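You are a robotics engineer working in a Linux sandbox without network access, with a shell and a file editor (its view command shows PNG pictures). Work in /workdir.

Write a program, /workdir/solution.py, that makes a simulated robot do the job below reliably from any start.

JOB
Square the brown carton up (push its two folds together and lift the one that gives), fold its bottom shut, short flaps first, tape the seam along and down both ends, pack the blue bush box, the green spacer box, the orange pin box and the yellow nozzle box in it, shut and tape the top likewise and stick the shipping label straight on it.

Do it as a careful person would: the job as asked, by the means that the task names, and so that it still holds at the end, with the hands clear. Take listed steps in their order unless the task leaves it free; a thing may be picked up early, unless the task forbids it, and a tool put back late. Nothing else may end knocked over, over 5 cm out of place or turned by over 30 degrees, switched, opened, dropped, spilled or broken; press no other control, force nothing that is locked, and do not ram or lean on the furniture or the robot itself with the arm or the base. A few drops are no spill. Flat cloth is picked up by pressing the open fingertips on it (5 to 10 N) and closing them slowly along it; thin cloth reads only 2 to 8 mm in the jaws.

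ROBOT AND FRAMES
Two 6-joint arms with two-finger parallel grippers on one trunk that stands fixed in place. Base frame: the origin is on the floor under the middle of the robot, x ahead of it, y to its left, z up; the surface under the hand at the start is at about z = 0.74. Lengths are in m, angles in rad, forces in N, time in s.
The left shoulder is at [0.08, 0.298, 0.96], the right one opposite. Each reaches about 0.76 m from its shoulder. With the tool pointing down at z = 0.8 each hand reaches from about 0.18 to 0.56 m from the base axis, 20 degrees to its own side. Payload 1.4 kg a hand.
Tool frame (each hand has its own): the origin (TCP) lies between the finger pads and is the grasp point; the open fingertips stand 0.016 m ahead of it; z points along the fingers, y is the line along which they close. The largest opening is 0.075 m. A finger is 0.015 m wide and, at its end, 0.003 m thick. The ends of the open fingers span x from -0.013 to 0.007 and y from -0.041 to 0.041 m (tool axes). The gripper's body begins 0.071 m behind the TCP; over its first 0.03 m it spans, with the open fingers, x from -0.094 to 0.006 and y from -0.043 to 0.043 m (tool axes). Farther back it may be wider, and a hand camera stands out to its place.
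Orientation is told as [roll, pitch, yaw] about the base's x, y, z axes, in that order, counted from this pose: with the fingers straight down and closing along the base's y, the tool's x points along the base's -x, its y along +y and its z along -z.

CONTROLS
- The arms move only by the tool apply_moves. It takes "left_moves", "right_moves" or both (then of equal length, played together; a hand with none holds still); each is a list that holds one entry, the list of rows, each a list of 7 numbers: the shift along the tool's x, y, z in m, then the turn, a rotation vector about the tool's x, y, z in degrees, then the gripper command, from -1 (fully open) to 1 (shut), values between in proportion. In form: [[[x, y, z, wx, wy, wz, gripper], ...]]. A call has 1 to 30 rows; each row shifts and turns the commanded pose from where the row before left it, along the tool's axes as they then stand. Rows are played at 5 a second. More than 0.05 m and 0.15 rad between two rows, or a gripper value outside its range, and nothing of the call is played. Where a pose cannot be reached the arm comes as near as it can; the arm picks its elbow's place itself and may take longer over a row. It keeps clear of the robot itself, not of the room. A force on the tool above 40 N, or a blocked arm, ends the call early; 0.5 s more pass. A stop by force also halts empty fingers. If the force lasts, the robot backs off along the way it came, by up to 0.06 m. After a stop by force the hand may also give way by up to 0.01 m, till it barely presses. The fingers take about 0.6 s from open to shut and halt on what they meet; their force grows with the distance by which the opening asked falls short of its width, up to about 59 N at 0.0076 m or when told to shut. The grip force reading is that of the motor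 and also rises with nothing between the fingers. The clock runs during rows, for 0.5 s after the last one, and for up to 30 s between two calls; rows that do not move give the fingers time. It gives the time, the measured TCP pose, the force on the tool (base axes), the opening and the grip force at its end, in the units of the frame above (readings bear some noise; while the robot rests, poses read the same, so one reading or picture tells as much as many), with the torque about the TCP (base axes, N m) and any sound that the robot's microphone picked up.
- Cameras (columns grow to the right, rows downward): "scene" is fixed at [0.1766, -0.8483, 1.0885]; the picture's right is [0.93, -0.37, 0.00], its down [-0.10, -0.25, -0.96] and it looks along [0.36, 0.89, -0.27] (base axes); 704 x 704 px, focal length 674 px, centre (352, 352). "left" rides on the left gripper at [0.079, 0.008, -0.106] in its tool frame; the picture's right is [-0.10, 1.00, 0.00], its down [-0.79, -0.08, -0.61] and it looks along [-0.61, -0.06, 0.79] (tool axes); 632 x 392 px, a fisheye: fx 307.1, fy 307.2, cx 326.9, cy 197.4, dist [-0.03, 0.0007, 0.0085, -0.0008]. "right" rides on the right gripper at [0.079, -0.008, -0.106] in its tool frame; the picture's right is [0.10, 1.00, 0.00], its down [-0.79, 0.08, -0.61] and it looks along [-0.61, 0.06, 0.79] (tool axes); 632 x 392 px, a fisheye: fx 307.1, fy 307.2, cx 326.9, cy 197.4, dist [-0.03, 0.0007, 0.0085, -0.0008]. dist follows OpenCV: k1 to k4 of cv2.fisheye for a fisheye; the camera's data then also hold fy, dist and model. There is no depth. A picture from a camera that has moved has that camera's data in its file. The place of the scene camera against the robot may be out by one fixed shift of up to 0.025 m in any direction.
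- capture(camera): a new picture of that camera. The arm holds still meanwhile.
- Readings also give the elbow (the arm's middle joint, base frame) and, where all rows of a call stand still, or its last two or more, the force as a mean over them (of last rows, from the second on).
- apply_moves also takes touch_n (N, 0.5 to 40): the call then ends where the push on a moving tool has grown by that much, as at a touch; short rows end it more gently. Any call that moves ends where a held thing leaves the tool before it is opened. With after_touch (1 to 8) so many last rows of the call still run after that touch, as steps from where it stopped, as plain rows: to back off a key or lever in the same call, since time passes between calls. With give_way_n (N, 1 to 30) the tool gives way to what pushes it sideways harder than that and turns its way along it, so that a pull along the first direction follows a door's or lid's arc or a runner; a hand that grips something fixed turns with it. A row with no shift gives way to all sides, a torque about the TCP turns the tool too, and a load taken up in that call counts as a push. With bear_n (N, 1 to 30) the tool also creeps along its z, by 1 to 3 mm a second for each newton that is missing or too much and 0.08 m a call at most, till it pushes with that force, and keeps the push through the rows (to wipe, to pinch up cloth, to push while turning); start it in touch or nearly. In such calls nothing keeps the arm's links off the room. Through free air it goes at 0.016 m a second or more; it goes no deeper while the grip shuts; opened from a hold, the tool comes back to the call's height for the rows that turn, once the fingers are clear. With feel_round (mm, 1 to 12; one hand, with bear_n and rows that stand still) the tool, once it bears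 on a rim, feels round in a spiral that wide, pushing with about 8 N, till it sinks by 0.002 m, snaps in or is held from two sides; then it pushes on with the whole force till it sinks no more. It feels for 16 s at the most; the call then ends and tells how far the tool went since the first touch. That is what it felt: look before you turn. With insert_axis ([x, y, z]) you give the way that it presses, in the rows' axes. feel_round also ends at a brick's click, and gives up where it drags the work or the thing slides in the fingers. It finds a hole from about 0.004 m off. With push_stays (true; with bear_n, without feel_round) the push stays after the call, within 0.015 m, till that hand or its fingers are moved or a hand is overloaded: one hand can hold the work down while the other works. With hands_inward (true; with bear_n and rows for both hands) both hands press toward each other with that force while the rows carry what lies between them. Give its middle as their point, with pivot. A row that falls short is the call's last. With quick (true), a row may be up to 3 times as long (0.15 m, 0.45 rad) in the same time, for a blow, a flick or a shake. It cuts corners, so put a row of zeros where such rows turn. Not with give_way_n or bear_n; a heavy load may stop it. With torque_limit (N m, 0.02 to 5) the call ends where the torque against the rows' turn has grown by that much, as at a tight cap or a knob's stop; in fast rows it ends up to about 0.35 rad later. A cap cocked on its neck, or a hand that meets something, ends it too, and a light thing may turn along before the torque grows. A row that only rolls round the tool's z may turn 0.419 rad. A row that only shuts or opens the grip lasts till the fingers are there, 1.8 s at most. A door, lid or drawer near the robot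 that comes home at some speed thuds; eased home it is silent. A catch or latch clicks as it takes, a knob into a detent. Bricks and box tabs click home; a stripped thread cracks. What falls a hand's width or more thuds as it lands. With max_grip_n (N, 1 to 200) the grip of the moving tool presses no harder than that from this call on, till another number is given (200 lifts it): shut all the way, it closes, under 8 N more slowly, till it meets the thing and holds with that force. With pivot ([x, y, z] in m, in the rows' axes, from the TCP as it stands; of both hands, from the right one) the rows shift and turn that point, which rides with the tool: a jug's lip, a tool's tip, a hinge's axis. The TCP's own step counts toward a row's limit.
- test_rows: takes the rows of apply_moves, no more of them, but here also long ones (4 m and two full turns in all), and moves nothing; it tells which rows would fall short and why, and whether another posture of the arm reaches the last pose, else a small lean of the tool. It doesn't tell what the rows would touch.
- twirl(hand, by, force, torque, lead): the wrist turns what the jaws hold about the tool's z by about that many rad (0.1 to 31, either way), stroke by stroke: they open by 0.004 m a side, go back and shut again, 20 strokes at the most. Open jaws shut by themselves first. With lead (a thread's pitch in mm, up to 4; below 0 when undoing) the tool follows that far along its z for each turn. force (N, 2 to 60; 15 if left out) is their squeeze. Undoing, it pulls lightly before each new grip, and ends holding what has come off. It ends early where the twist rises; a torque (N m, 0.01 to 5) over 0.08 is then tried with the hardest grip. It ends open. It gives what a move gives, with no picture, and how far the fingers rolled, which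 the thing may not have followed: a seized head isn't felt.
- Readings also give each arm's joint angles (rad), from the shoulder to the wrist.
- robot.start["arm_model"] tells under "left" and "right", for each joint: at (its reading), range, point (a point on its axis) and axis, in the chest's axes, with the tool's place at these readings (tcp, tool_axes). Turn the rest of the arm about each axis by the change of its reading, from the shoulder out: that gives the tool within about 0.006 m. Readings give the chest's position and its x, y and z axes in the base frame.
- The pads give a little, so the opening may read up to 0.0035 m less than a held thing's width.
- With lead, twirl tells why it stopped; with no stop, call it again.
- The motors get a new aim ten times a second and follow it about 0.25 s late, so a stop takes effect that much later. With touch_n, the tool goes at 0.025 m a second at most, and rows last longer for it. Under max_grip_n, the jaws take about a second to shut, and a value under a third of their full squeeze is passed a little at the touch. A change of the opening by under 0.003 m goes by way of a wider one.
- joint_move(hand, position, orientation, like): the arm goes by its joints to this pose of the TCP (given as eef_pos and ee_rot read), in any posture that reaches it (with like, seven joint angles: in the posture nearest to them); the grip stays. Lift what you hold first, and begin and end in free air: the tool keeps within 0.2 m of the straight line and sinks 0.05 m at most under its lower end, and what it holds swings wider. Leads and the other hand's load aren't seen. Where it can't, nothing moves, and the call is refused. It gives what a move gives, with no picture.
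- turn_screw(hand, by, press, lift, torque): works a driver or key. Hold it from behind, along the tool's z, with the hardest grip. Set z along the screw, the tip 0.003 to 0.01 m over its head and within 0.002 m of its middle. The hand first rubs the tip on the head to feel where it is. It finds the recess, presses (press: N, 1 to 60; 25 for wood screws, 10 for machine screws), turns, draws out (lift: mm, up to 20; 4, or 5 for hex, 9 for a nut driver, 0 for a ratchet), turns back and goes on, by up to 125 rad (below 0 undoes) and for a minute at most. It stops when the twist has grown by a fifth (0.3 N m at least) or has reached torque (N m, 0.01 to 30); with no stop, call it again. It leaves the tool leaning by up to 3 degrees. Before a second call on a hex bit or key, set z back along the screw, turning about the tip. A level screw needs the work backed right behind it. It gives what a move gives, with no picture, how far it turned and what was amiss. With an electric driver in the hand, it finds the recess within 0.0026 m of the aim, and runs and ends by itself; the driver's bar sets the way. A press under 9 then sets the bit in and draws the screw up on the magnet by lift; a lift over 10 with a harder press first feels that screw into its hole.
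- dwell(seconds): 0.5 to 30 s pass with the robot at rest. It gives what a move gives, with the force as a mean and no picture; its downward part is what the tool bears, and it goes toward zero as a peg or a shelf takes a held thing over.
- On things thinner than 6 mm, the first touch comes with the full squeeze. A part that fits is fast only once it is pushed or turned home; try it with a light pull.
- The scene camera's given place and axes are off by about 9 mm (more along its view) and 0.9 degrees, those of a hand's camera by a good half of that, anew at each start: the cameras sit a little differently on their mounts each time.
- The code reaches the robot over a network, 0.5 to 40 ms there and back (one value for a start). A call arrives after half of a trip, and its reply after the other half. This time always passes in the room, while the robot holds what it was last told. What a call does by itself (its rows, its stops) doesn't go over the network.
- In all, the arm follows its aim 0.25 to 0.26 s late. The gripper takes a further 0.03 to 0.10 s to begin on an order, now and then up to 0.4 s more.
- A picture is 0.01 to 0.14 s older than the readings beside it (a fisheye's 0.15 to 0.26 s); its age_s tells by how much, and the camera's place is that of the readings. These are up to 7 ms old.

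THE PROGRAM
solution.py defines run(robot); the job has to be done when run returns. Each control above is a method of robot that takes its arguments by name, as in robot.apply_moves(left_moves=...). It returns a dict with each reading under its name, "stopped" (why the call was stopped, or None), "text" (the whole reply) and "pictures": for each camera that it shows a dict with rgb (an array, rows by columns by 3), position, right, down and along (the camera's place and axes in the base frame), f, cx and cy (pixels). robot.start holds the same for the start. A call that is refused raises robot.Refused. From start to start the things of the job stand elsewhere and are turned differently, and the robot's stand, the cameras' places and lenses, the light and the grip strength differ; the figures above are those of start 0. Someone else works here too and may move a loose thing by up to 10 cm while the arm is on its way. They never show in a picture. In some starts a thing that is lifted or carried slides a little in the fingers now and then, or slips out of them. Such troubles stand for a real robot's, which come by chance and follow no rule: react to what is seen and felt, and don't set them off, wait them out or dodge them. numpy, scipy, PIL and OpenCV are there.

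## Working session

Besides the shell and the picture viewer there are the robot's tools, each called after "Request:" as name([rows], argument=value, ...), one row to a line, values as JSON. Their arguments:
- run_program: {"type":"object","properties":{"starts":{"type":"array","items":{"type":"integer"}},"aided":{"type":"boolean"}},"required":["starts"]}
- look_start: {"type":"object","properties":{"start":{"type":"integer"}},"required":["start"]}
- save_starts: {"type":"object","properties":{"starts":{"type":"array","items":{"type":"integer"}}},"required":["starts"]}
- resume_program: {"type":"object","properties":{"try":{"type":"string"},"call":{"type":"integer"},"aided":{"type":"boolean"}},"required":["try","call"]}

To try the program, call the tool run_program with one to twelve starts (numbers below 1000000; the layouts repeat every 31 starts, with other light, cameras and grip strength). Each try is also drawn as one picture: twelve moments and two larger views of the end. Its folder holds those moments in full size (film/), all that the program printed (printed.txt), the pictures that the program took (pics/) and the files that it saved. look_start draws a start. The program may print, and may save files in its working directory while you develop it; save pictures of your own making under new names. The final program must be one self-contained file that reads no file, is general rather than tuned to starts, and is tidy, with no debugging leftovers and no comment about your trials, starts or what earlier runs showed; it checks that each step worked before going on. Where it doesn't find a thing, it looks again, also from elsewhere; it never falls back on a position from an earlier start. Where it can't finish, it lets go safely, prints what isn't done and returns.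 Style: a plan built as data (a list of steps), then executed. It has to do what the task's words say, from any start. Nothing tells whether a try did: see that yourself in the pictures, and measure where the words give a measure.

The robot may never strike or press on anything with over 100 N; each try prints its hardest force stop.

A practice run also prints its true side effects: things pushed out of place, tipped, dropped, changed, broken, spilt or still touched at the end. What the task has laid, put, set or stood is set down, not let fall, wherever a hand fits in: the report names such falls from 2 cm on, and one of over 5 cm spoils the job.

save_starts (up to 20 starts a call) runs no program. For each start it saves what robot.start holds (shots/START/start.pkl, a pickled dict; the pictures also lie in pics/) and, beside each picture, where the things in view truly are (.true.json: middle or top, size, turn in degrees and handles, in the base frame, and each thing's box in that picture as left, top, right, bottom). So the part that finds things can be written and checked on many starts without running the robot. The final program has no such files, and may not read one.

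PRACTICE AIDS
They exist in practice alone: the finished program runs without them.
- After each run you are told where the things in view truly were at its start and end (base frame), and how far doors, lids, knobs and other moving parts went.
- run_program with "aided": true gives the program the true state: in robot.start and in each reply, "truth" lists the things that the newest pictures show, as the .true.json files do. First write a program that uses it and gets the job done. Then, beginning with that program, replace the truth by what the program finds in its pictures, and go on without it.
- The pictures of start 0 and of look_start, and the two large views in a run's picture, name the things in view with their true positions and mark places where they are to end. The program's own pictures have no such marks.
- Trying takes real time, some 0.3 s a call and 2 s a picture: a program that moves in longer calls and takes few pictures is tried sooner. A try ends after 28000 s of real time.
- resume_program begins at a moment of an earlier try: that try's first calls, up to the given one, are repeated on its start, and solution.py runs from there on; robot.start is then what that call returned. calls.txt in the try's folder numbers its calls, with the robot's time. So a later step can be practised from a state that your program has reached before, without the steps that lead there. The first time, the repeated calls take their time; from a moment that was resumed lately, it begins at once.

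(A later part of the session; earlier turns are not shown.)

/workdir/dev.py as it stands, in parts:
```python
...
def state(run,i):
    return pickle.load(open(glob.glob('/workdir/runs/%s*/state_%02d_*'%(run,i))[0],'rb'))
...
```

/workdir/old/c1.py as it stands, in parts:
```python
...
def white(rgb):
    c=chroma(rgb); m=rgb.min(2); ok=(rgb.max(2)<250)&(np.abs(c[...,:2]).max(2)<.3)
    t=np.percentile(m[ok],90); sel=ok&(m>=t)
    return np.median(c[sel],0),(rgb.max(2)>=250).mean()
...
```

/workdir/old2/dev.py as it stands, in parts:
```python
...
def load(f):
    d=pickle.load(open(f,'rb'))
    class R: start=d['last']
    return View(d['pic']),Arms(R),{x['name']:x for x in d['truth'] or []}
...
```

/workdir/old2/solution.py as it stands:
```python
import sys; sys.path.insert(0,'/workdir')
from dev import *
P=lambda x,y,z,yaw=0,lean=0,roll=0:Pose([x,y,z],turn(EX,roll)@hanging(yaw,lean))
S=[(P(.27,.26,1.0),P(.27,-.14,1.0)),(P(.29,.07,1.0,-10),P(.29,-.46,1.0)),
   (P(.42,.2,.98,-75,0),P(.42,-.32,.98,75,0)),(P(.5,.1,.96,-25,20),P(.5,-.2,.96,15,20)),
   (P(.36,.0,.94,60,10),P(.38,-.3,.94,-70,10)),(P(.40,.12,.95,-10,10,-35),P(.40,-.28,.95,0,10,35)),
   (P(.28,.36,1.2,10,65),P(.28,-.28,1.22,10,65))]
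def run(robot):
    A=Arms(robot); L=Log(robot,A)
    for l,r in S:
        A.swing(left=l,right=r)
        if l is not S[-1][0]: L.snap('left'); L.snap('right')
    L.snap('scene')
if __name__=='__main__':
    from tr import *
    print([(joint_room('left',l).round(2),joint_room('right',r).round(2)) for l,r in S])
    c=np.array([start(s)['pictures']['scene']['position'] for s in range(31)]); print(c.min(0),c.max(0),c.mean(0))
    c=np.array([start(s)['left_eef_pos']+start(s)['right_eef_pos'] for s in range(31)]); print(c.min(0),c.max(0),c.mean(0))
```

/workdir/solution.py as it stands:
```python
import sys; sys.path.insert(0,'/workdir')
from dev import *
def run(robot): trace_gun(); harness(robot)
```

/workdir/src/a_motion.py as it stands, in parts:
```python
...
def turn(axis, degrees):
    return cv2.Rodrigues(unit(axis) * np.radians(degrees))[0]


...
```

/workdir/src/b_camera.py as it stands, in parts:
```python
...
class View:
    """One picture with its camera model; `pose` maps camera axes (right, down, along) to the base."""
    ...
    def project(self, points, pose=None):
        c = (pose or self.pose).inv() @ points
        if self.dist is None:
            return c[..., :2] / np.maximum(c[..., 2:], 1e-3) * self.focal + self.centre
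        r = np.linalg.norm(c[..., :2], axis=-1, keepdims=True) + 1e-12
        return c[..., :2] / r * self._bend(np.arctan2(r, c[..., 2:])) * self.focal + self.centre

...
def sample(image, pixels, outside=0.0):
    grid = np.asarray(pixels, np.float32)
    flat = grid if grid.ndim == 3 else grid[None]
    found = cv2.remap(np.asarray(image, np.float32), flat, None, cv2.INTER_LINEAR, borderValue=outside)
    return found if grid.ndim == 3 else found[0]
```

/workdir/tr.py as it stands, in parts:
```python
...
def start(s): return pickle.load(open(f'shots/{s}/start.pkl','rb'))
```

```bash
cd /workdir; cat src/h_boxes.py src/i_carton.py src/j_flaps.py src/l_pack.py; cat ed.py; cat lg.sh; cat v.sh
```

```text
BOX_GRIP = 25


def box_balls(size):
    """Balls that fill a box, about the middle of its underside."""
    radius = min(size[1:]) / 2
    x, y = size[0] / 2 - 0.7 * radius, size[1] / 2 - 0.7 * radius
    return np.array([(a * x, b * y, radius, radius) for a in (-1, 0, 1) for b in (-1, 1)])


def holds_box(job, hand, name):
    return abs(job.arms.width(hand) - job.bench.sizes[name][1] + 0.001) < 0.006


def take_box(job, hand, name, grasp):
    """Grip and lift the box; False where it has been moved meanwhile or does not stay in the fingers."""
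    arms, bench = job.arms, job.bench
    pose, gap, hold = grasp
    planned = bench.boxes[name]
    job.travel(hand, backed_off(pose, 0.07), gap)
    seen = job.find(name, hand, planned)
    bench.boxes[name] = seen = placed(*seen.p[:2], planned.yaw + wrap(seen.yaw - planned.yaw, 180), seen.p[2])
    shift, angle = planned.apart(seen)
    if shift > 0.012 or angle > 0.14 or arms.aim(hand).apart(pose)[0] > 0.08:
        return False
    pose = seen @ planned.inv() @ pose
    if not arms.go(hand, backed_off(pose, 0.04), pose, speed=0.1):
        arms.play([{hand + "_gap": 0.0}], max_grip_n=BOX_GRIP)
    if holds_box(job, hand, name):
        arms.go(hand, pose.moved(0.012 * EZ), backed_off(pose, 0.03).moved(0.012 * EZ), speed=0.1)
    if not holds_box(job, hand, name):
        arms.play([{hand + "_gap": gap, "rows": 3}, {hand: backed_off(pose, 0.07)}])
        return False
    job.loads[hand] = carried(hold.inv(), box_balls(bench.sizes[name]))
    del bench.boxes[name]
    return True


def set_box(job, hand, name, place, way):
    """Carry the held box through the given poses to its place and let go; False where it slips out."""
    arms, bench = job.arms, job.bench
    moves = (partial(job.travel, hand, way[0]),
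             partial(arms.go, hand, *way[1:-1], way[-1].moved(0.016 * EZ), speed=0.1),
             partial(arms.go, hand, way[-1].moved(-0.004 * EZ), touch_n=10))
    for move in moves:
        if holds_box(job, hand, name):
            move()
    arrived = holds_box(job, hand, name)
    bench.boxes[name] = place if arrived else placed(*arms.pose(hand).p[:2], 0)
    job.loads[hand] = None
    arms.play([{hand + "_gap": bench.sizes[name][1] + 0.014, "rows": 3}] + [{hand: pose} for pose in way[-2::-1]] * arrived,
              speed=0.12, max_grip_n=200)
    return arrived


def make_room(job):
    """Set aside the boxes that lie where the carton needs room, or where they could not be taken later."""
    bench = job.bench
    for _ in range(16):
        in_the_way = [name for name in BOXES if not bench.well_placed(name, bench.boxes[name])]
        if not in_the_way:
            return
        routes = ((hand, name, bench.route_for(name, hand)) for hand, name in product(HANDS, in_the_way))
        hand, name, route = next((found for found in routes if found[2]), (None, None, None))
        if not route:
            break
        grasp, place = route
        job.travel(HANDS[hand == "left"], resting(HANDS[hand == "left"]))
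        if take_box(job, hand, name, grasp):
            set_box(job, hand, name, place, [backed_off(place @ grasp[2], d) for d in (0.055, 0)])
    raise Failed("there is no way to clear the boxes away from the carton")


LYING = np.column_stack([EY, -EZ, -EX])
OPEN, SHUT = (0, 0, 0, 0), (90, 90, 90, 90)


def best_of(hand, choices, track, obstacles=(), gap=0.0, enough=0.03):
    """The first choice whose track leaves the hand enough margin, else the one that leaves most."""
    def room(choice):
        return min(enough, *(margin(hand, pose, gap, obstacles) for pose in track(choice)))

    return max(choices, key=room)


def look_round(job, target, step_back, free=HANDS):
    """Pictures from all cameras, after the free hands have stepped back so many times."""
    for h in free * (step_back > 0):
        job.go_and_see(h, target, 0.36, elsewhere=step_back > 1)
    return job.sight.look(*HANDS, "scene")


def find_flat(job):
    bench = job.bench
    for step_back in range(3):
        shape = job.spot("flat", look_round(job, bench.flat.p, step_back), None if step_back else bench.flat)
        if shape and shape.agreement > 0.6 and np.all(shape.doubt < (0.003, 0.003, 1)):
            bench.flat, bench.carton = shape.place, flat_block(shape.place)
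            return
    raise Failed("the flat carton is not to be seen")


def fit_carton(job, views, guess, *form, **spreads):
    """The carton's shape in the views; tries further guesses where the first one does not fit."""
    guesses = [(0, 0, 0)] + [(r * cos(a), r * sin(a), 0) for r in (0.045, 0.09) for a in range(0, 360, 60)]
    best = None
    for change in guesses[:1] + [(0, 0, 20), (0, 0, -20)] + guesses[1:]:
        shape = carton_shape(vec(*guess.p[:2], guess.yaw) + change, *form, **spreads)
        job.sight.fit(views, [shape], (40, 20, 10, 5, 3))
        if best is None or shape.agreement > best.agreement:
            best = shape
        if best.agreement > 0.7:
            break
    return best if best.agreement > 0.5 else None


def locate_carton(job, guess, form, step_back=0, free=HANDS, views=None, **spreads):
    """The shape of the carton, taken to be in the given form; None where nothing like it is seen."""
    for step_back in range(step_back, 3):
        if step_back or not views:
            views = look_round(job, vec(*guess.p[:2], TABLE + form[1] + 0.02), step_back, free)
        shape = fit_carton(job, views, guess, *form, **spreads)
        if shape and np.all(shape.doubt[:3] < (0.003, 0.003, 1.5)):
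            corners = shape.place.inv() @ shape.build(shape.values)
            job.bench.carton = Block(shape.place, np.c_[corners.min(0) - 0.003, corners.max(0) + 0.003].ravel())
            return shape
    return None


def find_carton(job, upper=OPEN, flap_spread=5.0, **looking):
    """Find the standing carton; returns the angles of its upper flaps."""
    bench = job.bench
    lower, height = (SHUT, HALF_SHUT) if bench.bottom_down else (OPEN, HALF_TUBE)
    shape = locate_carton(job, bench.standing, (np.eye(3), height, upper, lower), flap_spread=flap_spread, **looking)
    if not shape:
        raise Failed("the carton does not stand as it should")
    bench.standing, bench.shear = placed(*shape.values[:3], TABLE + height + HINGE), shape.values[3]
    return shape.values[4:8]


def find_lying(job, guess, step_back=0):
    """The opened carton on its side; None where it is not open."""
    form = (LYING, HALF_SHORT - 0.001, OPEN, OPEN)
    return locate_carton(job, guess, form, step_back, shear=8, shear_spread=20)


def slide_flat(job):
    """With a fingertip of each hand on it, slide the flat carton to where both can reach its folds."""
    arms, bench = job.arms, job.bench
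    goal = flat_of(bench.squaring)

    def on_flat(hand, place, lean, z=0.01):
        point = place @ vec(-0.02, 0.12 * SIDE[hand], z)
        return fingertip(point, place.R @ hanging(bearing(hand, goal.p) - goal.toward(bench.flat, 0.5).yaw, lean))

    for _ in range(5):
        start = bench.flat
        if np.all(np.less(start.apart(goal), (0.02, 0.09))):
            return
        leans = {h: best_of(h, range(10, 61, 10), lambda lean: [on_flat(h, p, lean, 0.05) for p in (start, goal)],
                            bench.fixtures()) for h in HANDS}
        for h in HANDS:
            job.travel(h, on_flat(h, start, leans[h], 0.07), 0.0)
        find_flat(job)
        if start.apart(bench.flat)[0] < 0.02:
            way = [bench.flat.toward(goal, share) for share in np.linspace(0, 1, 6)]
            arms.play([{h: on_flat(h, way[0], leans[h]) for h in HANDS}]
                      + [{h: loaded(h, on_flat(h, place, leans[h], 0.007), -4 * EZ) for h in HANDS} for place in way[:1] + way]
                      + [{h: on_flat(h, goal, leans[h], z) for h in HANDS} for z in (0.01, 0.09)], speed=0.09)
            bench.flat = goal
            find_flat(job)
    raise Failed("the flat carton does not slide to its place")


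def squeezing(tube, angle, force, off=-0.004, up=0.0, **pace):
    """The leg in which both hands push the folds together with the walls at `angle`."""
    along = tube.R @ turn(EX, -0.42 * angle) @ EY
    leg = {h: loaded(h, cradle(h, tube, angle, off, up), -SIDE[h] * force * along) for h in HANDS}
    return {**leg, **{h + "_gap": cradle_gap(h, angle) for h in HANDS}, **pace}


def pop_open(job, force):
    """Push the folds together and lift the one that gives; where it does not, lay the carton down again."""
    arms = job.arms
    leg = partial(squeezing, tube_of(job.bench.flat))
    stopped = arms.play([leg(0, 0, 0.007, -0.004), leg(0, 0, up=-0.004, rows=3), leg(0, 6, up=-0.003, rows=2),
                         leg(4, 11, rows=2), leg(7, force, rows=3), leg(14, force - 4), leg(22, 9), leg(32, 6, -0.002),
                         leg(43, 4, 0), leg(55, 3, 0)], speed=0.08)
    span = np.linalg.norm(arms.pose("left") @ TIP - arms.pose("right") @ (TIP - arms.width("right") / 2 * EY))
    if not stopped and span < 0.385:
        return True
    arms.play([leg(32, 0, 0.004), leg(14, 0, 0), leg(0, 0, 0.004, 0.003), leg(0, 0, 0.01, 0.06)], speed=0.08)
    return False


def fold_past_square(job):
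    """Fold the opened carton well past square, so that it springs back no further than that."""
    arms, tube = job.arms, tube_of(job.bench.flat)
    legs = [squeezing(tube, angle, 2, 0.002) for angle in (68, 80, 88)]
    arms.play(legs + [{"left": cradle("left", tube, 90, off, up)} for off, up in ((0.02, 0.015), (0.05, 0.14))], speed=0.1)
    job.bench.carton = Block(tube, (-HALF_TUBE, HALF_TUBE, -HALF_LONG, HALF_LONG, 0, 2 * HALF_SHORT))
    job.travel("left", resting("left"))
    over = [{"right": loaded("right", cradle("right", tube, angle), -3 * EZ)} for angle in (100, 112, 124, 132)]
    back = [{"right": cradle("right", tube, *way)} for way in ((120,), (105,), (90,), (78, 0.008, 0.01), (70, 0.02, 0.06))]
    arms.play(over + [{**over[-1], "rows": 20}] + back, speed=0.1)


def square_up(job):
    bench = job.bench
    for force in (18, 20, 23, 26):
        slide_flat(job)
        for h in HANDS:
            job.travel(h, cradle(h, tube_of(bench.flat), 0, 0.007, 0.05), CRADLE_GAP)
        planned = bench.flat
        find_flat(job)
        if planned.apart(bench.flat)[0] < 0.02 and pop_open(job, force):
            fold_past_square(job)
            bench.lying = find_lying(job, tube_of(bench.flat), 1)
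            if bench.lying:
                bench.flat = None
                return
        find_flat(job)
    raise Failed("the carton does not open")


def tip_over(job, start, look, end, half, heights):
    """Clamp the carton between the hands at `start`, roll it a quarter turn away and set it down at `end`.

    `look` finds the start anew; `heights` tells how high the hands have to be as it turns, in equal steps."""
    arms, obstacles = job.arms, job.bench.obstacles("carton")
    styles = list(product((70, 80, 60, 90, 50, 100), (60, 52, 68, 45)))

    def track(hand, style):
        ends = [clamp(hand, place, half + 0.03, style[0] - rolled, style[1]) for place, rolled in (way[0], way[-1])]
        return ends[:1] + [clamp(hand, place, half - 0.002, style[0] - rolled, style[1]) for place, rolled in way] + ends[1:]

    for _ in range(5):
        between = zip(np.linspace(0, 1, len(heights)), heights)
        way = [(placed(*start.toward(end, s).p[:2], start.toward(end, s).yaw, z), 90 * s) for s, z in between]
        way = [(start, 0), *way, (end, 90)]
        tracks = {h: track(h, best_of(h, styles, partial(track, h), obstacles, CLAMP_GAP, 0.015)) for h in HANDS}
        for h in HANDS:
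            job.travel(h, tracks[h][0], CLAMP_GAP)
        start = look()
        if np.all(np.less(start.apart(way[0][0]), (0.012, 0.07))):
            break
    else:
        raise Failed("the carton does not keep still")
    held = [{h: loaded(h, tracks[h][i + 1], -6 * SIDE[h] * place.R[:, 1]) for h in HANDS} for i, (place, _) in enumerate(way)]
    free = [{h: tracks[h][i] for h in HANDS} for i in (1, -2, -1)]
    if arms.play(free[:1] + [{**held[0], "rows": 3}] + held[1:-1] + [{**held[-1], "speed": 0.04}] + free[1:],
                 speed=0.1, spin=25):
        raise Failed("the carton was held up as it turned")


def stand_bottom_up(job):
    bench = job.bench

    def between_walls(look=True):
        bench.lying = find_lying(job, bench.lying.place) if look else bench.lying
        if not bench.lying:
            raise Failed("the opened carton is not to be seen")
        return bench.lying.place @ Pose((0, -0.02 * sin(bench.lying.values[3]), HALF_SHORT + 0.02))

    end = placed(bench.work.p[0] + 0.03, (bench.lying.place.p[1] + bench.work.p[1]) / 2, -12, TABLE + HALF_TUBE)
    tip_over(job, between_walls(False), between_walls, end, HALF_LONG, (0.87, 0.9, 0.925, 0.93, 0.93, 0.92, 0.9))
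    bench.stand(placed(*(end @ vec(-0.02, 0, 0))[:2], end.yaw - 90, TABLE + HALF_TUBE + HINGE))
    find_carton(job, step_back=1)


def turn_over(job):
    """Roll the carton onto its far end, and on from there onto its taped bottom."""
    bench, (x, y, _) = job.bench, job.bench.work.p
    on_end, toward_top = placed(x + 0.03, y, -22, TABLE + HALF_LONG), 0.025

    def upside_down():
        find_carton(job, SHUT)
        return bench.standing.moved(-HINGE * EZ)

    def on_its_end():
        shape = locate_carton(job, bench.carton.pose, (turn(EY, 90), HALF_LONG, SHUT, OPEN))
        if not shape:
            raise Failed("the carton does not stand on its end")
        return shape.place @ Pose((-toward_top, 0, HALF_LONG))

    tip_over(job, bench.standing.moved(-HINGE * EZ), upside_down, on_end, HALF_SHORT,
             (0.89, 0.92, 0.935, 0.94, 0.93, 0.91, 0.88))
    bench.carton = Block(on_end, (-HALF_TUBE, HALF_SHUT, -HALF_SHORT, HALF_SHORT, -HALF_LONG, HALF_LONG))
    end = placed(x, y, -25, TABLE + HALF_SHUT + toward_top)
    tip_over(job, on_end @ Pose(-toward_top * EX), on_its_end, end, HALF_SHORT, (0.88, 0.9, 0.905, 0.9, 0.89, 0.865, 0.835))
    bench.bottom_down = True
    bench.stand(end.moved((HINGE - toward_top) * EZ))
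    find_carton(job, step_back=1)


HOLD = (-0.098, 82)
CREASING = ((-0.063, -0.018, 22), (-0.073, -0.035, 18), (-0.085, -0.048, 13), (-0.096, -0.053, 8))


def pinch(carton, along, lean, angle=0.0, side=1):
    """The fingers on the top edge of a long flap (side 1: the left one) that is folded in by `angle`."""
    pose = Pose((along, side * (HALF_SHORT - BOARD / 2), 0.076), hanging(0, lean))
    return carton @ pose.turned(EX, side * angle, (0, side * SHORT / 2, BOARD))


def flap_contact(angle, radius):
    """How far inward of its hinge and above it a fingertip lies on the outside of a flap."""
    return radius * sin(angle) - 0.0065 * cos(angle), radius * cos(angle) + 0.004 * sin(angle)


def on_short_flap(carton, hand, angle, shear=0.0):
    """The left hand on the near short flap or the right on the far one, so that their pushes lessen the shear."""
    inward, z = flap_contact(angle, 0.059)
    axes = hanging(0, 30) if hand == "left" else turn(EY, np.interp(angle, (20, 70), (0, 6))) @ hanging(85, 31)
    y = -0.012 - SIDE[hand] * (0.0015 * shear + np.interp(angle, (12, 36), (0.007, 0.002)))
    return carton @ fingertip(vec(SIDE[hand] * (inward - LONG / 2), y, z), axes)


def on_right_flap(carton, angle):
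    inward, z = flap_contact(angle, np.interp(angle, (45, 90), (0.064, 0.055)))
    return carton @ fingertip(vec(-0.02, inward - SHORT / 2, BOARD + z), turn(EX, 45) @ hanging(0, 10))


def straddle(carton, z=0.009, y=0.0):
    """The open left hand astride the near end of the seam."""
    return carton @ fingertip(vec(-0.09, y, z), hanging(0, np.interp(carton.p[2], (0.84, 0.92), (35, 55))))


def take_flap(job, along, lean, side=1):
    """Pinch a long flap with the left hand."""
    arms, bench = job.arms, job.bench
    for _ in range(4):
        planned = bench.standing
        job.travel("left", pinch(planned, along, lean, 0, side).moved(0.05 * EZ), 0.045)
        angle = find_carton(job)[2 + side]
        if planned.apart(bench.standing)[0] < 0.02:
            pose = pinch(bench.standing, along, lean, angle, side)
            arms.play([{"left": pose.moved(0.04 * EZ)}, {"left": pose}, {"left_gap": 0.0, "rows": 4}], speed=0.1)
            if 0.001 < arms.width("left") < 0.007:
                return
            arms.play([{"left_gap": 0.045, "rows": 3}, {"left": pose.moved(0.05 * EZ)}])
    raise Failed("the carton's flap cannot be pinched")


def steer(job):
    """Lead the open carton by a flap to where it is worked on."""
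    arms, bench = job.arms, job.bench
    for _ in range(5):
        start = bench.standing
        goal = placed(*bench.work.p[:2], bench.work.yaw, start.p[2])
        if np.all(np.less(start.apart(goal), (0.015, 0.09))):
            return

        def track(grip):
            return [pinch(bench.standing.toward(goal, share), *grip[:2], 0, grip[2]) for share in np.linspace(0, 1, 7)]

        grips = [(along, lean, side) for side in (1, -1) for along in (-0.04, -0.075) for lean in (25, 40, 55, 10)]
        grip = best_of("left", grips, lambda g: [pose.moved(0.02 * EZ) for pose in track(g)], bench.fixtures(), enough=0.015)
        job.travel("right", resting("right"))
        take_flap(job, *grip)
        way = track(grip)
        arms.play([{"left": pose} for pose in way] + [{"left_gap": 0.045, "rows": 3}, {"left": way[-1].moved(0.05 * EZ)}],
                  speed=0.1, spin=30)
        bench.stand(goal)
        find_carton(job)
    raise Failed("the carton cannot be brought to its place")


def fold_short_flaps(job):
    """Fold both at once, so that the pushes balance; crease the near one so that it stays, and hold the far one."""
    arms, bench = job.arms, job.bench
    for _ in range(4):
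        carton = bench.standing
        for h in HANDS:
            job.travel(h, on_short_flap(carton, h, -25).moved(0.05 * EZ), 0.0)
        find_carton(job)
        if carton.apart(bench.standing)[0] < 0.015:
            break
    carton = bench.standing
    legs = [{h: on_short_flap(carton, h, angle, bench.shear) for h in HANDS} for angle in (-25, *range(0, 100, 12))]
    if arms.follow(legs, speed=0.08):
        raise Failed("the short flaps do not fold")
    down = [{"left": carton @ fingertip(vec(along, 0.005, z), hanging(0, lean))} for along, z, lean in CREASING]
    arms.follow(down + [{**down[-1], "rows": 30}], 5.0, speed=0.08)
    arms.play(down[::-1] + [{"left": legs[-1]["left"].moved(carton.R @ vec(-0.015, 0.02, 0.11))}], speed=0.1)


def fold_long_flaps(job):
    """Trap the short flaps under the left one and fold the right one, then the left; the left hand stays on both."""
    arms, bench = job.arms, job.bench
    arms.go("left", pinch(bench.standing, *HOLD).moved(0.045 * EZ), gap=0.045)
    find_carton(job, (90, 0, 90, 0))
    carton = bench.standing
    hold, push = partial(pinch, carton, *HOLD), partial(on_right_flap, carton)
    arms.play([{"left": hold().moved(0.04 * EZ)}, {"left": hold()}, {"left_gap": 0.0, "rows": 4}], speed=0.1)
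    arms.follow([{"left": hold(angle)} for angle in (10, 20, 28, 28)], speed=0.1)
    out = arms.pose("right").moved(0.115 * EZ)
    arms.go("right", out, push(-30).moved(0.06 * EZ), push(-25), speed=0.12)
    arms.follow([{"left": hold(angle)} for angle in (38, 48, 56)], speed=0.1)
    arms.follow([{"left": hold(np.interp(angle, (20, 50), (56, 34))), "right": push(angle)}
                 for angle in (0, 10, 20, 30, 45, 60, 75, 90)], speed=0.08)
    arms.go("right", loaded("right", push(92), -10 * EZ))
    arms.play([{"left": hold(30)}, {"left_gap": 0.03, "rows": 2}, {"left": hold(30).ahead(-0.04).moved(0.01 * EZ)},
               {"left": straddle(carton, 0.125, 0.03)}, {"left_gap": OPENING, "rows": 2}], speed=0.1)
    contacts = [flap_contact(angle, 0.05) for angle in (10, 30, 45, 58, 68, 76, 82, 85, 86)]
    arms.follow([{"left": straddle(carton, BOARD + z, 0.049 - inward)} for inward, z in contacts], speed=0.1)
    arms.bear("left", straddle(carton), -14 * EZ)
    arms.go("right", push(90), push(90).moved(carton.R @ vec(0, -0.04, 0.06)))
    bench.stand(carton, 0.015)
    find_carton(job, SHUT, step_back=1, free=("right",))


def fold_flaps(job):
    steer(job)
    fold_short_flaps(job)
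    fold_long_flaps(job)


FLOOR = TABLE + 0.008
# Side and box underneath: two stacks in the far half leave room to crease the near flap inward.
STACKS = {"blue": (-1, None), "green": (1, None), "orange": (-1, "blue"), "yellow": (1, "green")}


def way_into_carton(bench, name, hold):
    """The box's place in the carton and the hand's way down to it, leaning over as far as its reach demands."""
    side, below = STACKS[name]
    carton, tip = bench.standing, hold @ TIP
    place = placed(*(carton @ vec(0.066, 0.035 * side, 0))[:2], carton.yaw, FLOOR + (bench.sizes[below][2] if below else 0))
    way = []
    for lift in np.linspace(carton.p[2] + FLAP + 0.04 - place.p[2], 0, 6):
        poses = [place @ fingertip(tip + lift * EZ, turn(EX, 5 * side) @ turn(EY, -more) @ hold.R) for more in range(0, 40, 2)]
        way.append(max(poses, key=lambda pose: min(joint_room("left", pose), 0.1)))
    return place, way


def pack(job, name):
    bench = job.bench
    job.travel("right", watching("right", bench.standing.p, bench.standing @ vec(0, -0.2, 0.18))[0], OPENING)
    for _ in range(8):
        grasp = next(bench.grasps("left", name, bench.boxes[name], PACKING_WAYS, bench.obstacles(name)), None)
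        if not grasp:
            make_room(job)
        elif take_box(job, "left", name, grasp):
            job.travel("left", way_into_carton(bench, name, grasp[2])[1][0])
            find_carton(job, free=("right",))
            if set_box(job, "left", name, *way_into_carton(bench, name, grasp[2])):
                place = bench.boxes.pop(name)
                shape = job.spot(name, job.sight.look("left"), place)
                return
    raise Failed(f"the {name} box cannot be packed")
def sub(f,a,b,n=1):
    import glob
    p=glob.glob('/workdir/src/'+f+'*')[0] if len(f)==1 else f; s=open(p).read()
    assert s.count(a)>=1,('missing',a[:60]); assert n!=1 or s.count(a)==1,('several',a[:60])
    open(p,'w').write(s.replace(a,b))
def cut(f,a,b,new):
    import glob
    p=glob.glob('/workdir/src/'+f+'*')[0] if len(f)==1 else f; s=open(p).read()
    i=s.index(a); j=s.index(b,i+1) if b else len(s)
    open(p,'w').write(s[:i]+new+s[j:])
#!/bin/bash
# lg.sh [from] [to] : compact log of latest run (RUN= prefix)
d=$(ls -d /workdir/runs/* | tail -1); [ -n "$RUN" ] && d=$(ls -d /workdir/runs/$RUN*|head -1)
awk -v a=${1:-0} -v b=${2:-9999} '/^#/{n=substr($1,2)+0} n>=a && n<=b' $d/log.txt | grep -v " left$\| right$\| scene$" | grep -v "${SKIP:-XXXX}" | sed -E 's/ t[0-9]+ [a-z_]+:[0-9]+>/ /; s/\.0([], ])/\1/g; s/, / /g; s/ c\[[-0-9 ]*\] t90//; s/w0 //g; s/ [a-z]bf=90//g; s/ [a-z_]*:([0-9]+) / :\1 /' | cut -c1-${W:-170}
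#!/bin/bash
# v.sh cols width crop glob... (latest run)
d=$(ls -d /workdir/runs/* | tail -1); [ -n "$RUN" ] && d=$(ls -d /workdir/runs/$RUN*); cd $d
rm -f /workdir/m.png; c=$1; w=$2; crop=$3; shift 3; fs=""
for g in "$@"; do for f in $g; do if [[ $f == *scene* && $crop != - ]]; then fs="$fs $f@$crop"; else fs="$fs $f"; fi; done; done
python3 /workdir/mont.py $c $w $fs
```

```bash
cd /workdir; ls runs/065_start1 | head -80; ls runs/065_start1/film; python3 - <<'E'
import pickle,glob
from dev import *
job,i,n,T=state('065',15)
for k,v in T.items(): print(k,{a:b for a,b in v.items() if a not in('name','box')})
E
```

```text
calls.txt
film
film.png
gun.txt
log.txt
o357_left.png
o358_right.png
o359_scene.png
o377_left.png
o378_right.png
o379_scene.png
o411_left.png
o412_right.png
o413_scene.png
o416_right.png
o418_right.png
o420_right.png
o426_left.png
o427_scene.png
o440_left.png
o441_scene.png
o487_left.png
o488_right.png
o489_scene.png
pics
printed.txt
solution.py
state_14_414_653.0.pk
state_15_490_778.5.pk
v357.pkl
v358.pkl
v359.pkl
v377.pkl
v378.pkl
v379.pkl
v411.pkl
v412.pkl
v413.pkl
v416.pkl
v418.pkl
v420.pkl
v426.pkl
v427.pkl
v440.pkl
v441.pkl
v487.pkl
v488.pkl
v489.pkl
00_582s.png
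01_589s.png
02_613s.png
03_645s.png
04_652s.png
05_687s.png
06_687s.png
07_701s.png
08_738s.png
09_777s.png
10_777s.png
11_778s.png
brown carton {'centre': [0.363, -0.194, 0.792], 'size': [0.24, 0.101, 0.004], 'yaw': 157.0, 'tilt': 90, 'foot_top_z': [0.742, 0.843]}
blue bush box {'centre': [0.442, -0.176, 0.766], 'size': [0.05, 0.08, 0.038], 'yaw': -114.0, 'tilt': 0, 'foot_top_z': [0.747, 0.785]}
brown carton inside {'top': [0.396, -0.116, 0.748], 'size': [0.228, 0.158], 'yaw': 156.0}
green spacer box {'centre': [0.477, -0.109, 0.764], 'size': [0.045, 0.08, 0.034], 'yaw': -114.0, 'tilt': 0, 'foot_top_z': [0.747, 0.781]}
orange pin box {'centre': [0.443, -0.165, 0.8], 'size': [0.04, 0.075, 0.03], 'yaw': 66.0, 'tilt': 0, 'foot_top_z': [0.785, 0.815]}
yellow nozzle box {'centre': [0.47, -0.107, 0.799], 'size': [0.045, 0.07, 0.036], 'yaw': -114.0, 'tilt': 0, 'foot_top_z': [0.781, 0.817]}
shipping label {'centre': [0.57, 0.155, 0.815], 'size': [0.076, 0.114, 0.0], 'yaw': -90.0, 'tilt': 0, 'foot_top_z': [0.814, 0.816]}
brown carton left bottom flap {'centre': [0.471, -0.145, 0.745], 'handles': [[0.451, -0.105, 0.745]], 'moves': 'turns', 'axis': [0.42, 0.91, 0.0], 'pivot': [0.51, -0.163, 0.746], 'now': 89.7, 'shut_open': [90.0, 0.0]}
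brown carton front bottom flap {'centre': [0.38, -0.155, 0.742], 'handles': [[0.429, -0.138, 0.742]], 'moves': 'turns', 'axis': [0.92, -0.39, 0.0], 'pivot': [0.363, -0.194, 0.742], 'now': 90.0, 'shut_open': [90.0, 0.0]}
brown carton left wall {'centre': [0.511, -0.163, 0.792], 'moves': 'turns', 'axis': [0.0, 0.0, -1.0], 'pivot': [0.545, -0.086, 0.792], 'now': 91.5, 'shut_open': [90.0, 0.0]}
brown carton back bottom flap {'centre': [0.419, -0.077, 0.742], 'handles': [[0.369, -0.093, 0.742]], 'moves': 'turns', 'axis': [-0.91, 0.41, 0.0], 'pivot': [0.437, -0.038, 0.742], 'now': 90.0, 'shut_open': [90.0, 0.0]}
brown carton back wall {'centre': [0.435, -0.037, 0.792], 'moves': 'turns', 'axis': [0.0, 0.0, -1.0], 'pivot': [0.324, 0.009, 0.792], 'now': 88.5, 'shut_open': [90.0, 0.0]}
brown carton left top flap {'centre': [0.472, -0.145, 0.839], 'handles': [[0.44, -0.131, 0.839]], 'moves': 'turns', 'axis': [-0.42, -0.91, 0.0], 'pivot': [0.511, -0.163, 0.839], 'now': 90.0, 'shut_open': [90.0, 0.0]}
brown carton front top flap {'centre': [0.38, -0.155, 0.843], 'handles': [[0.393, -0.123, 0.843]], 'moves': 'turns', 'axis': [-0.92, 0.39, 0.0], 'pivot': [0.363, -0.194, 0.843], 'now': 90.2, 'shut_open': [90.0, 0.0]}
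brown carton right bottom flap {'centre': [0.326, -0.086, 0.745], 'handles': [[0.346, -0.125, 0.745]], 'moves': 'turns', 'axis': [-0.42, -0.91, 0.0], 'pivot': [0.287, -0.067, 0.746], 'now': 89.7, 'shut_open': [90.0, 0.0]}
notes bin {'centre': [0.47, 0.365, 0.802], 'size': [0.15, 0.235, 0.125], 'yaw': -90.0, 'tilt': 0, 'foot_top_z': [0.74, 0.865], 'handles': [[0.356, 0.365, 0.805]]}
brown carton right wall {'centre': [0.287, -0.067, 0.792], 'moves': 'turns', 'axis': [0.0, 0.0, -1.0], 'pivot': [0.253, -0.145, 0.792], 'now': 91.5, 'shut_open': [90.0, 0.0]}
red tape gun {'centre': [0.428, -0.44, 0.769], 'size': [0.307, 0.125, 0.058], 'yaw': 37.0, 'tilt': 0, 'foot_top_z': [0.74, 0.798], 'handles': [[0.363, -0.509, 0.769]]}
small parcel tape roll {'centre': [0.35, -0.71, 0.764], 'size': [0.11, 0.11, 0.048], 'yaw': -90.0, 'tilt': 0, 'foot_top_z': [0.74, 0.788]}
brown carton back top flap {'centre': [0.418, -0.076, 0.843], 'handles': [[0.405, -0.108, 0.843]], 'moves': 'turns', 'axis': [0.92, -0.39, 0.0], 'pivot': [0.435, -0.037, 0.843], 'now': 90.3, 'shut_open': [90.0, 0.0]}
label feeder {'centre': [0.596, 0.155, 0.777], 'size': [0.12, 0.118, 0.075], 'yaw': -90.0, 'tilt': 0, 'foot_top_z': [0.74, 0.815]}
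carton leaflet {'centre': [0.769, -0.22, 0.873], 'size': [0.42, 0.193, 0.265], 'yaw': -90.0, 'tilt': 0, 'foot_top_z': [0.74, 1.005]}
brown carton right top flap {'centre': [0.326, -0.085, 0.834], 'handles': [[0.357, -0.1, 0.831]], 'moves': 'turns', 'axis': [0.42, 0.91, 0.0], 'pivot': [0.287, -0.067, 0.839], 'now': 96.3, 'shut_open': [90.0, 0.0]}
large parcel tape roll {'centre': [0.54, -0.7, 0.764], 'size': [0.118, 0.118, 0.048], 'yaw': -90.0, 'tilt': 0, 'foot_top_z': [0.74, 0.788]}
returns bin {'centre': [0.8, -0.64, 0.802], 'size': [0.15, 0.235, 0.125], 'yaw': 0.0, 'tilt': 0, 'foot_top_z': [0.74, 0.865], 'handles': [[0.8, -0.754, 0.805]]}
samples bin {'centre': [0.81, 0.26, 0.802], 'size': [0.15, 0.235, 0.125], 'yaw': 0.0, 'tilt': 0, 'foot_top_z': [0.74, 0.865], 'handles': [[0.81, 0.146, 0.805]]}
```

View /workdir/start0/pics/000_scene.png

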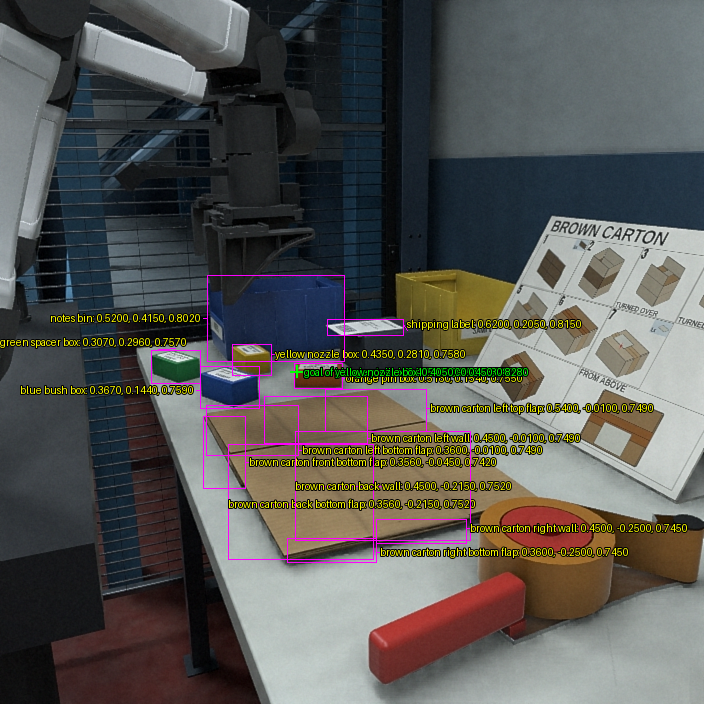

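```bash
cd /workdir; ls shots | head -40; python3 - <<'E'
from dev import *
import json
ims=[]
for s in sorted(glob.glob('shots/*/start.pkl'))[:31]:
    d=pickle.load(open(s,'rb')); v=View(d['pictures']['scene'])
    T=json.load(open(glob.glob(os.path.dirname(s)+'/pics/*scene*true.json')[0]))
    T=T if isinstance(T,list) else T.get('things',T)
    L=[x for x in T if 'leaflet' in x['name']][0]
    c=vec(*L['centre'])
    up=turn(EY,25)@EZ
    u,w=np.meshgrid(np.linspace(.22,-.22,880),np.linspace(.16,-.16,640))
    P=c+vec(-.035,0,0)+u[...,None]*EY+w[...,None]*up
    ims.append(sample(v.rgb.astype(np.float32)/v.white*220,v.project(P)))
ref=cv2.cvtColor(ims[0],cv2.COLOR_RGB2GRAY); acc=0;n=0
for im in ims:
    g=cv2.cvtColor(im,cv2.COLOR_RGB2GRAY)
    t=ref[380:620,250:620]
    r=cv2.matchTemplate(g,t,cv2.TM_CCOEFF_NORMED); _,m,_,loc=cv2.minMaxLoc(r)
    W=np.array([[1,0,loc[0]],[0,1,loc[1]]],np.float32)
    try:
        cc,W=cv2.findTransformECC(t,g,W,cv2.MOTION_AFFINE)
        if cc>.9: acc=acc+cv2.warpAffine(im,W,t.shape[::-1],flags=cv2.WARP_INVERSE_MAP|cv2.INTER_LINEAR); n+=1
    except Exception as e: pass
print(n)
a=cv2.resize(acc/n,None,fx=2.3,fy=2.3,interpolation=cv2.INTER_CUBIC)
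cv2.imwrite('m.png',np.clip(a,0,255)[...,::-1])
E
```

```text
0
1
10
11
12
13
14
15
16
17
18
19
2
20
21
22
23
24
25
26
27
28
29
3
30
4
5
6
7
8
9Traceback (most recent call last):
  File "<stdin>", line 8, in <module>
IndexError: list index out of range
```

View /workdir/m.png

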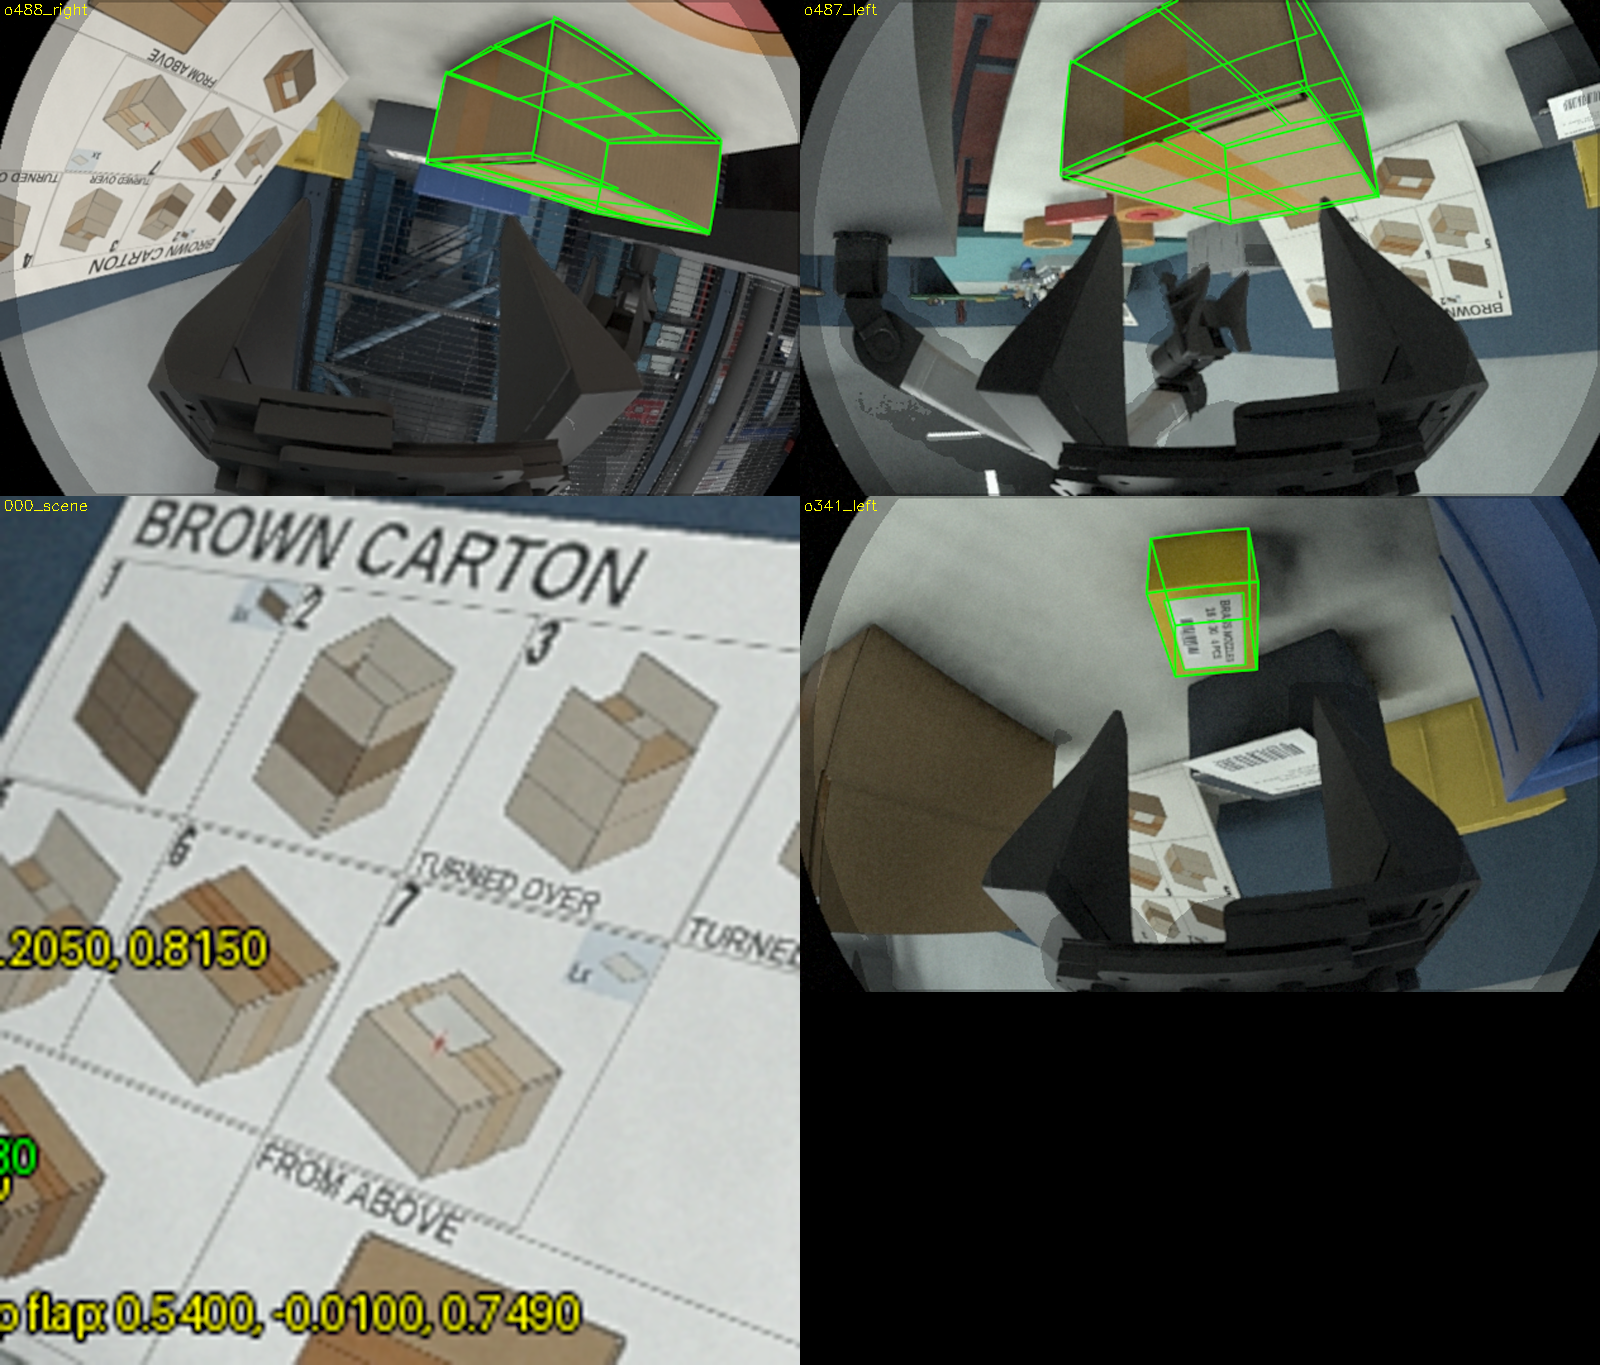

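```bash
cd /workdir; rm m.png; python3 - <<'E'
from dev import *
ims=[]
for s in sorted(glob.glob('shots/*/start.pkl'))[:31]:
    d=pickle.load(open(s,'rb')); v=View(d['pictures']['scene'])
    c=vec(.77,-.22,.873)
    up=turn(EY,25)@EZ
    u,w=np.meshgrid(np.linspace(.22,-.22,880),np.linspace(.16,-.16,640))
    P=c+vec(-.035,0,0)+u[...,None]*EY+w[...,None]*up
    ims.append(sample(v.rgb.astype(np.float32)/v.white.astype(np.float32)*220,v.project(P)))
a=np.hstack([ims[0][380:640,100:640],ims[1][380:640,100:640]])
cv2.imwrite('m.png',np.clip(a,0,255)[...,::-1])
E
```

```text
[ WARN:0@2.545] global loadsave.cpp:1063 imwrite_ Unsupported depth image for selected encoder is fallbacked to CV_8U.
```

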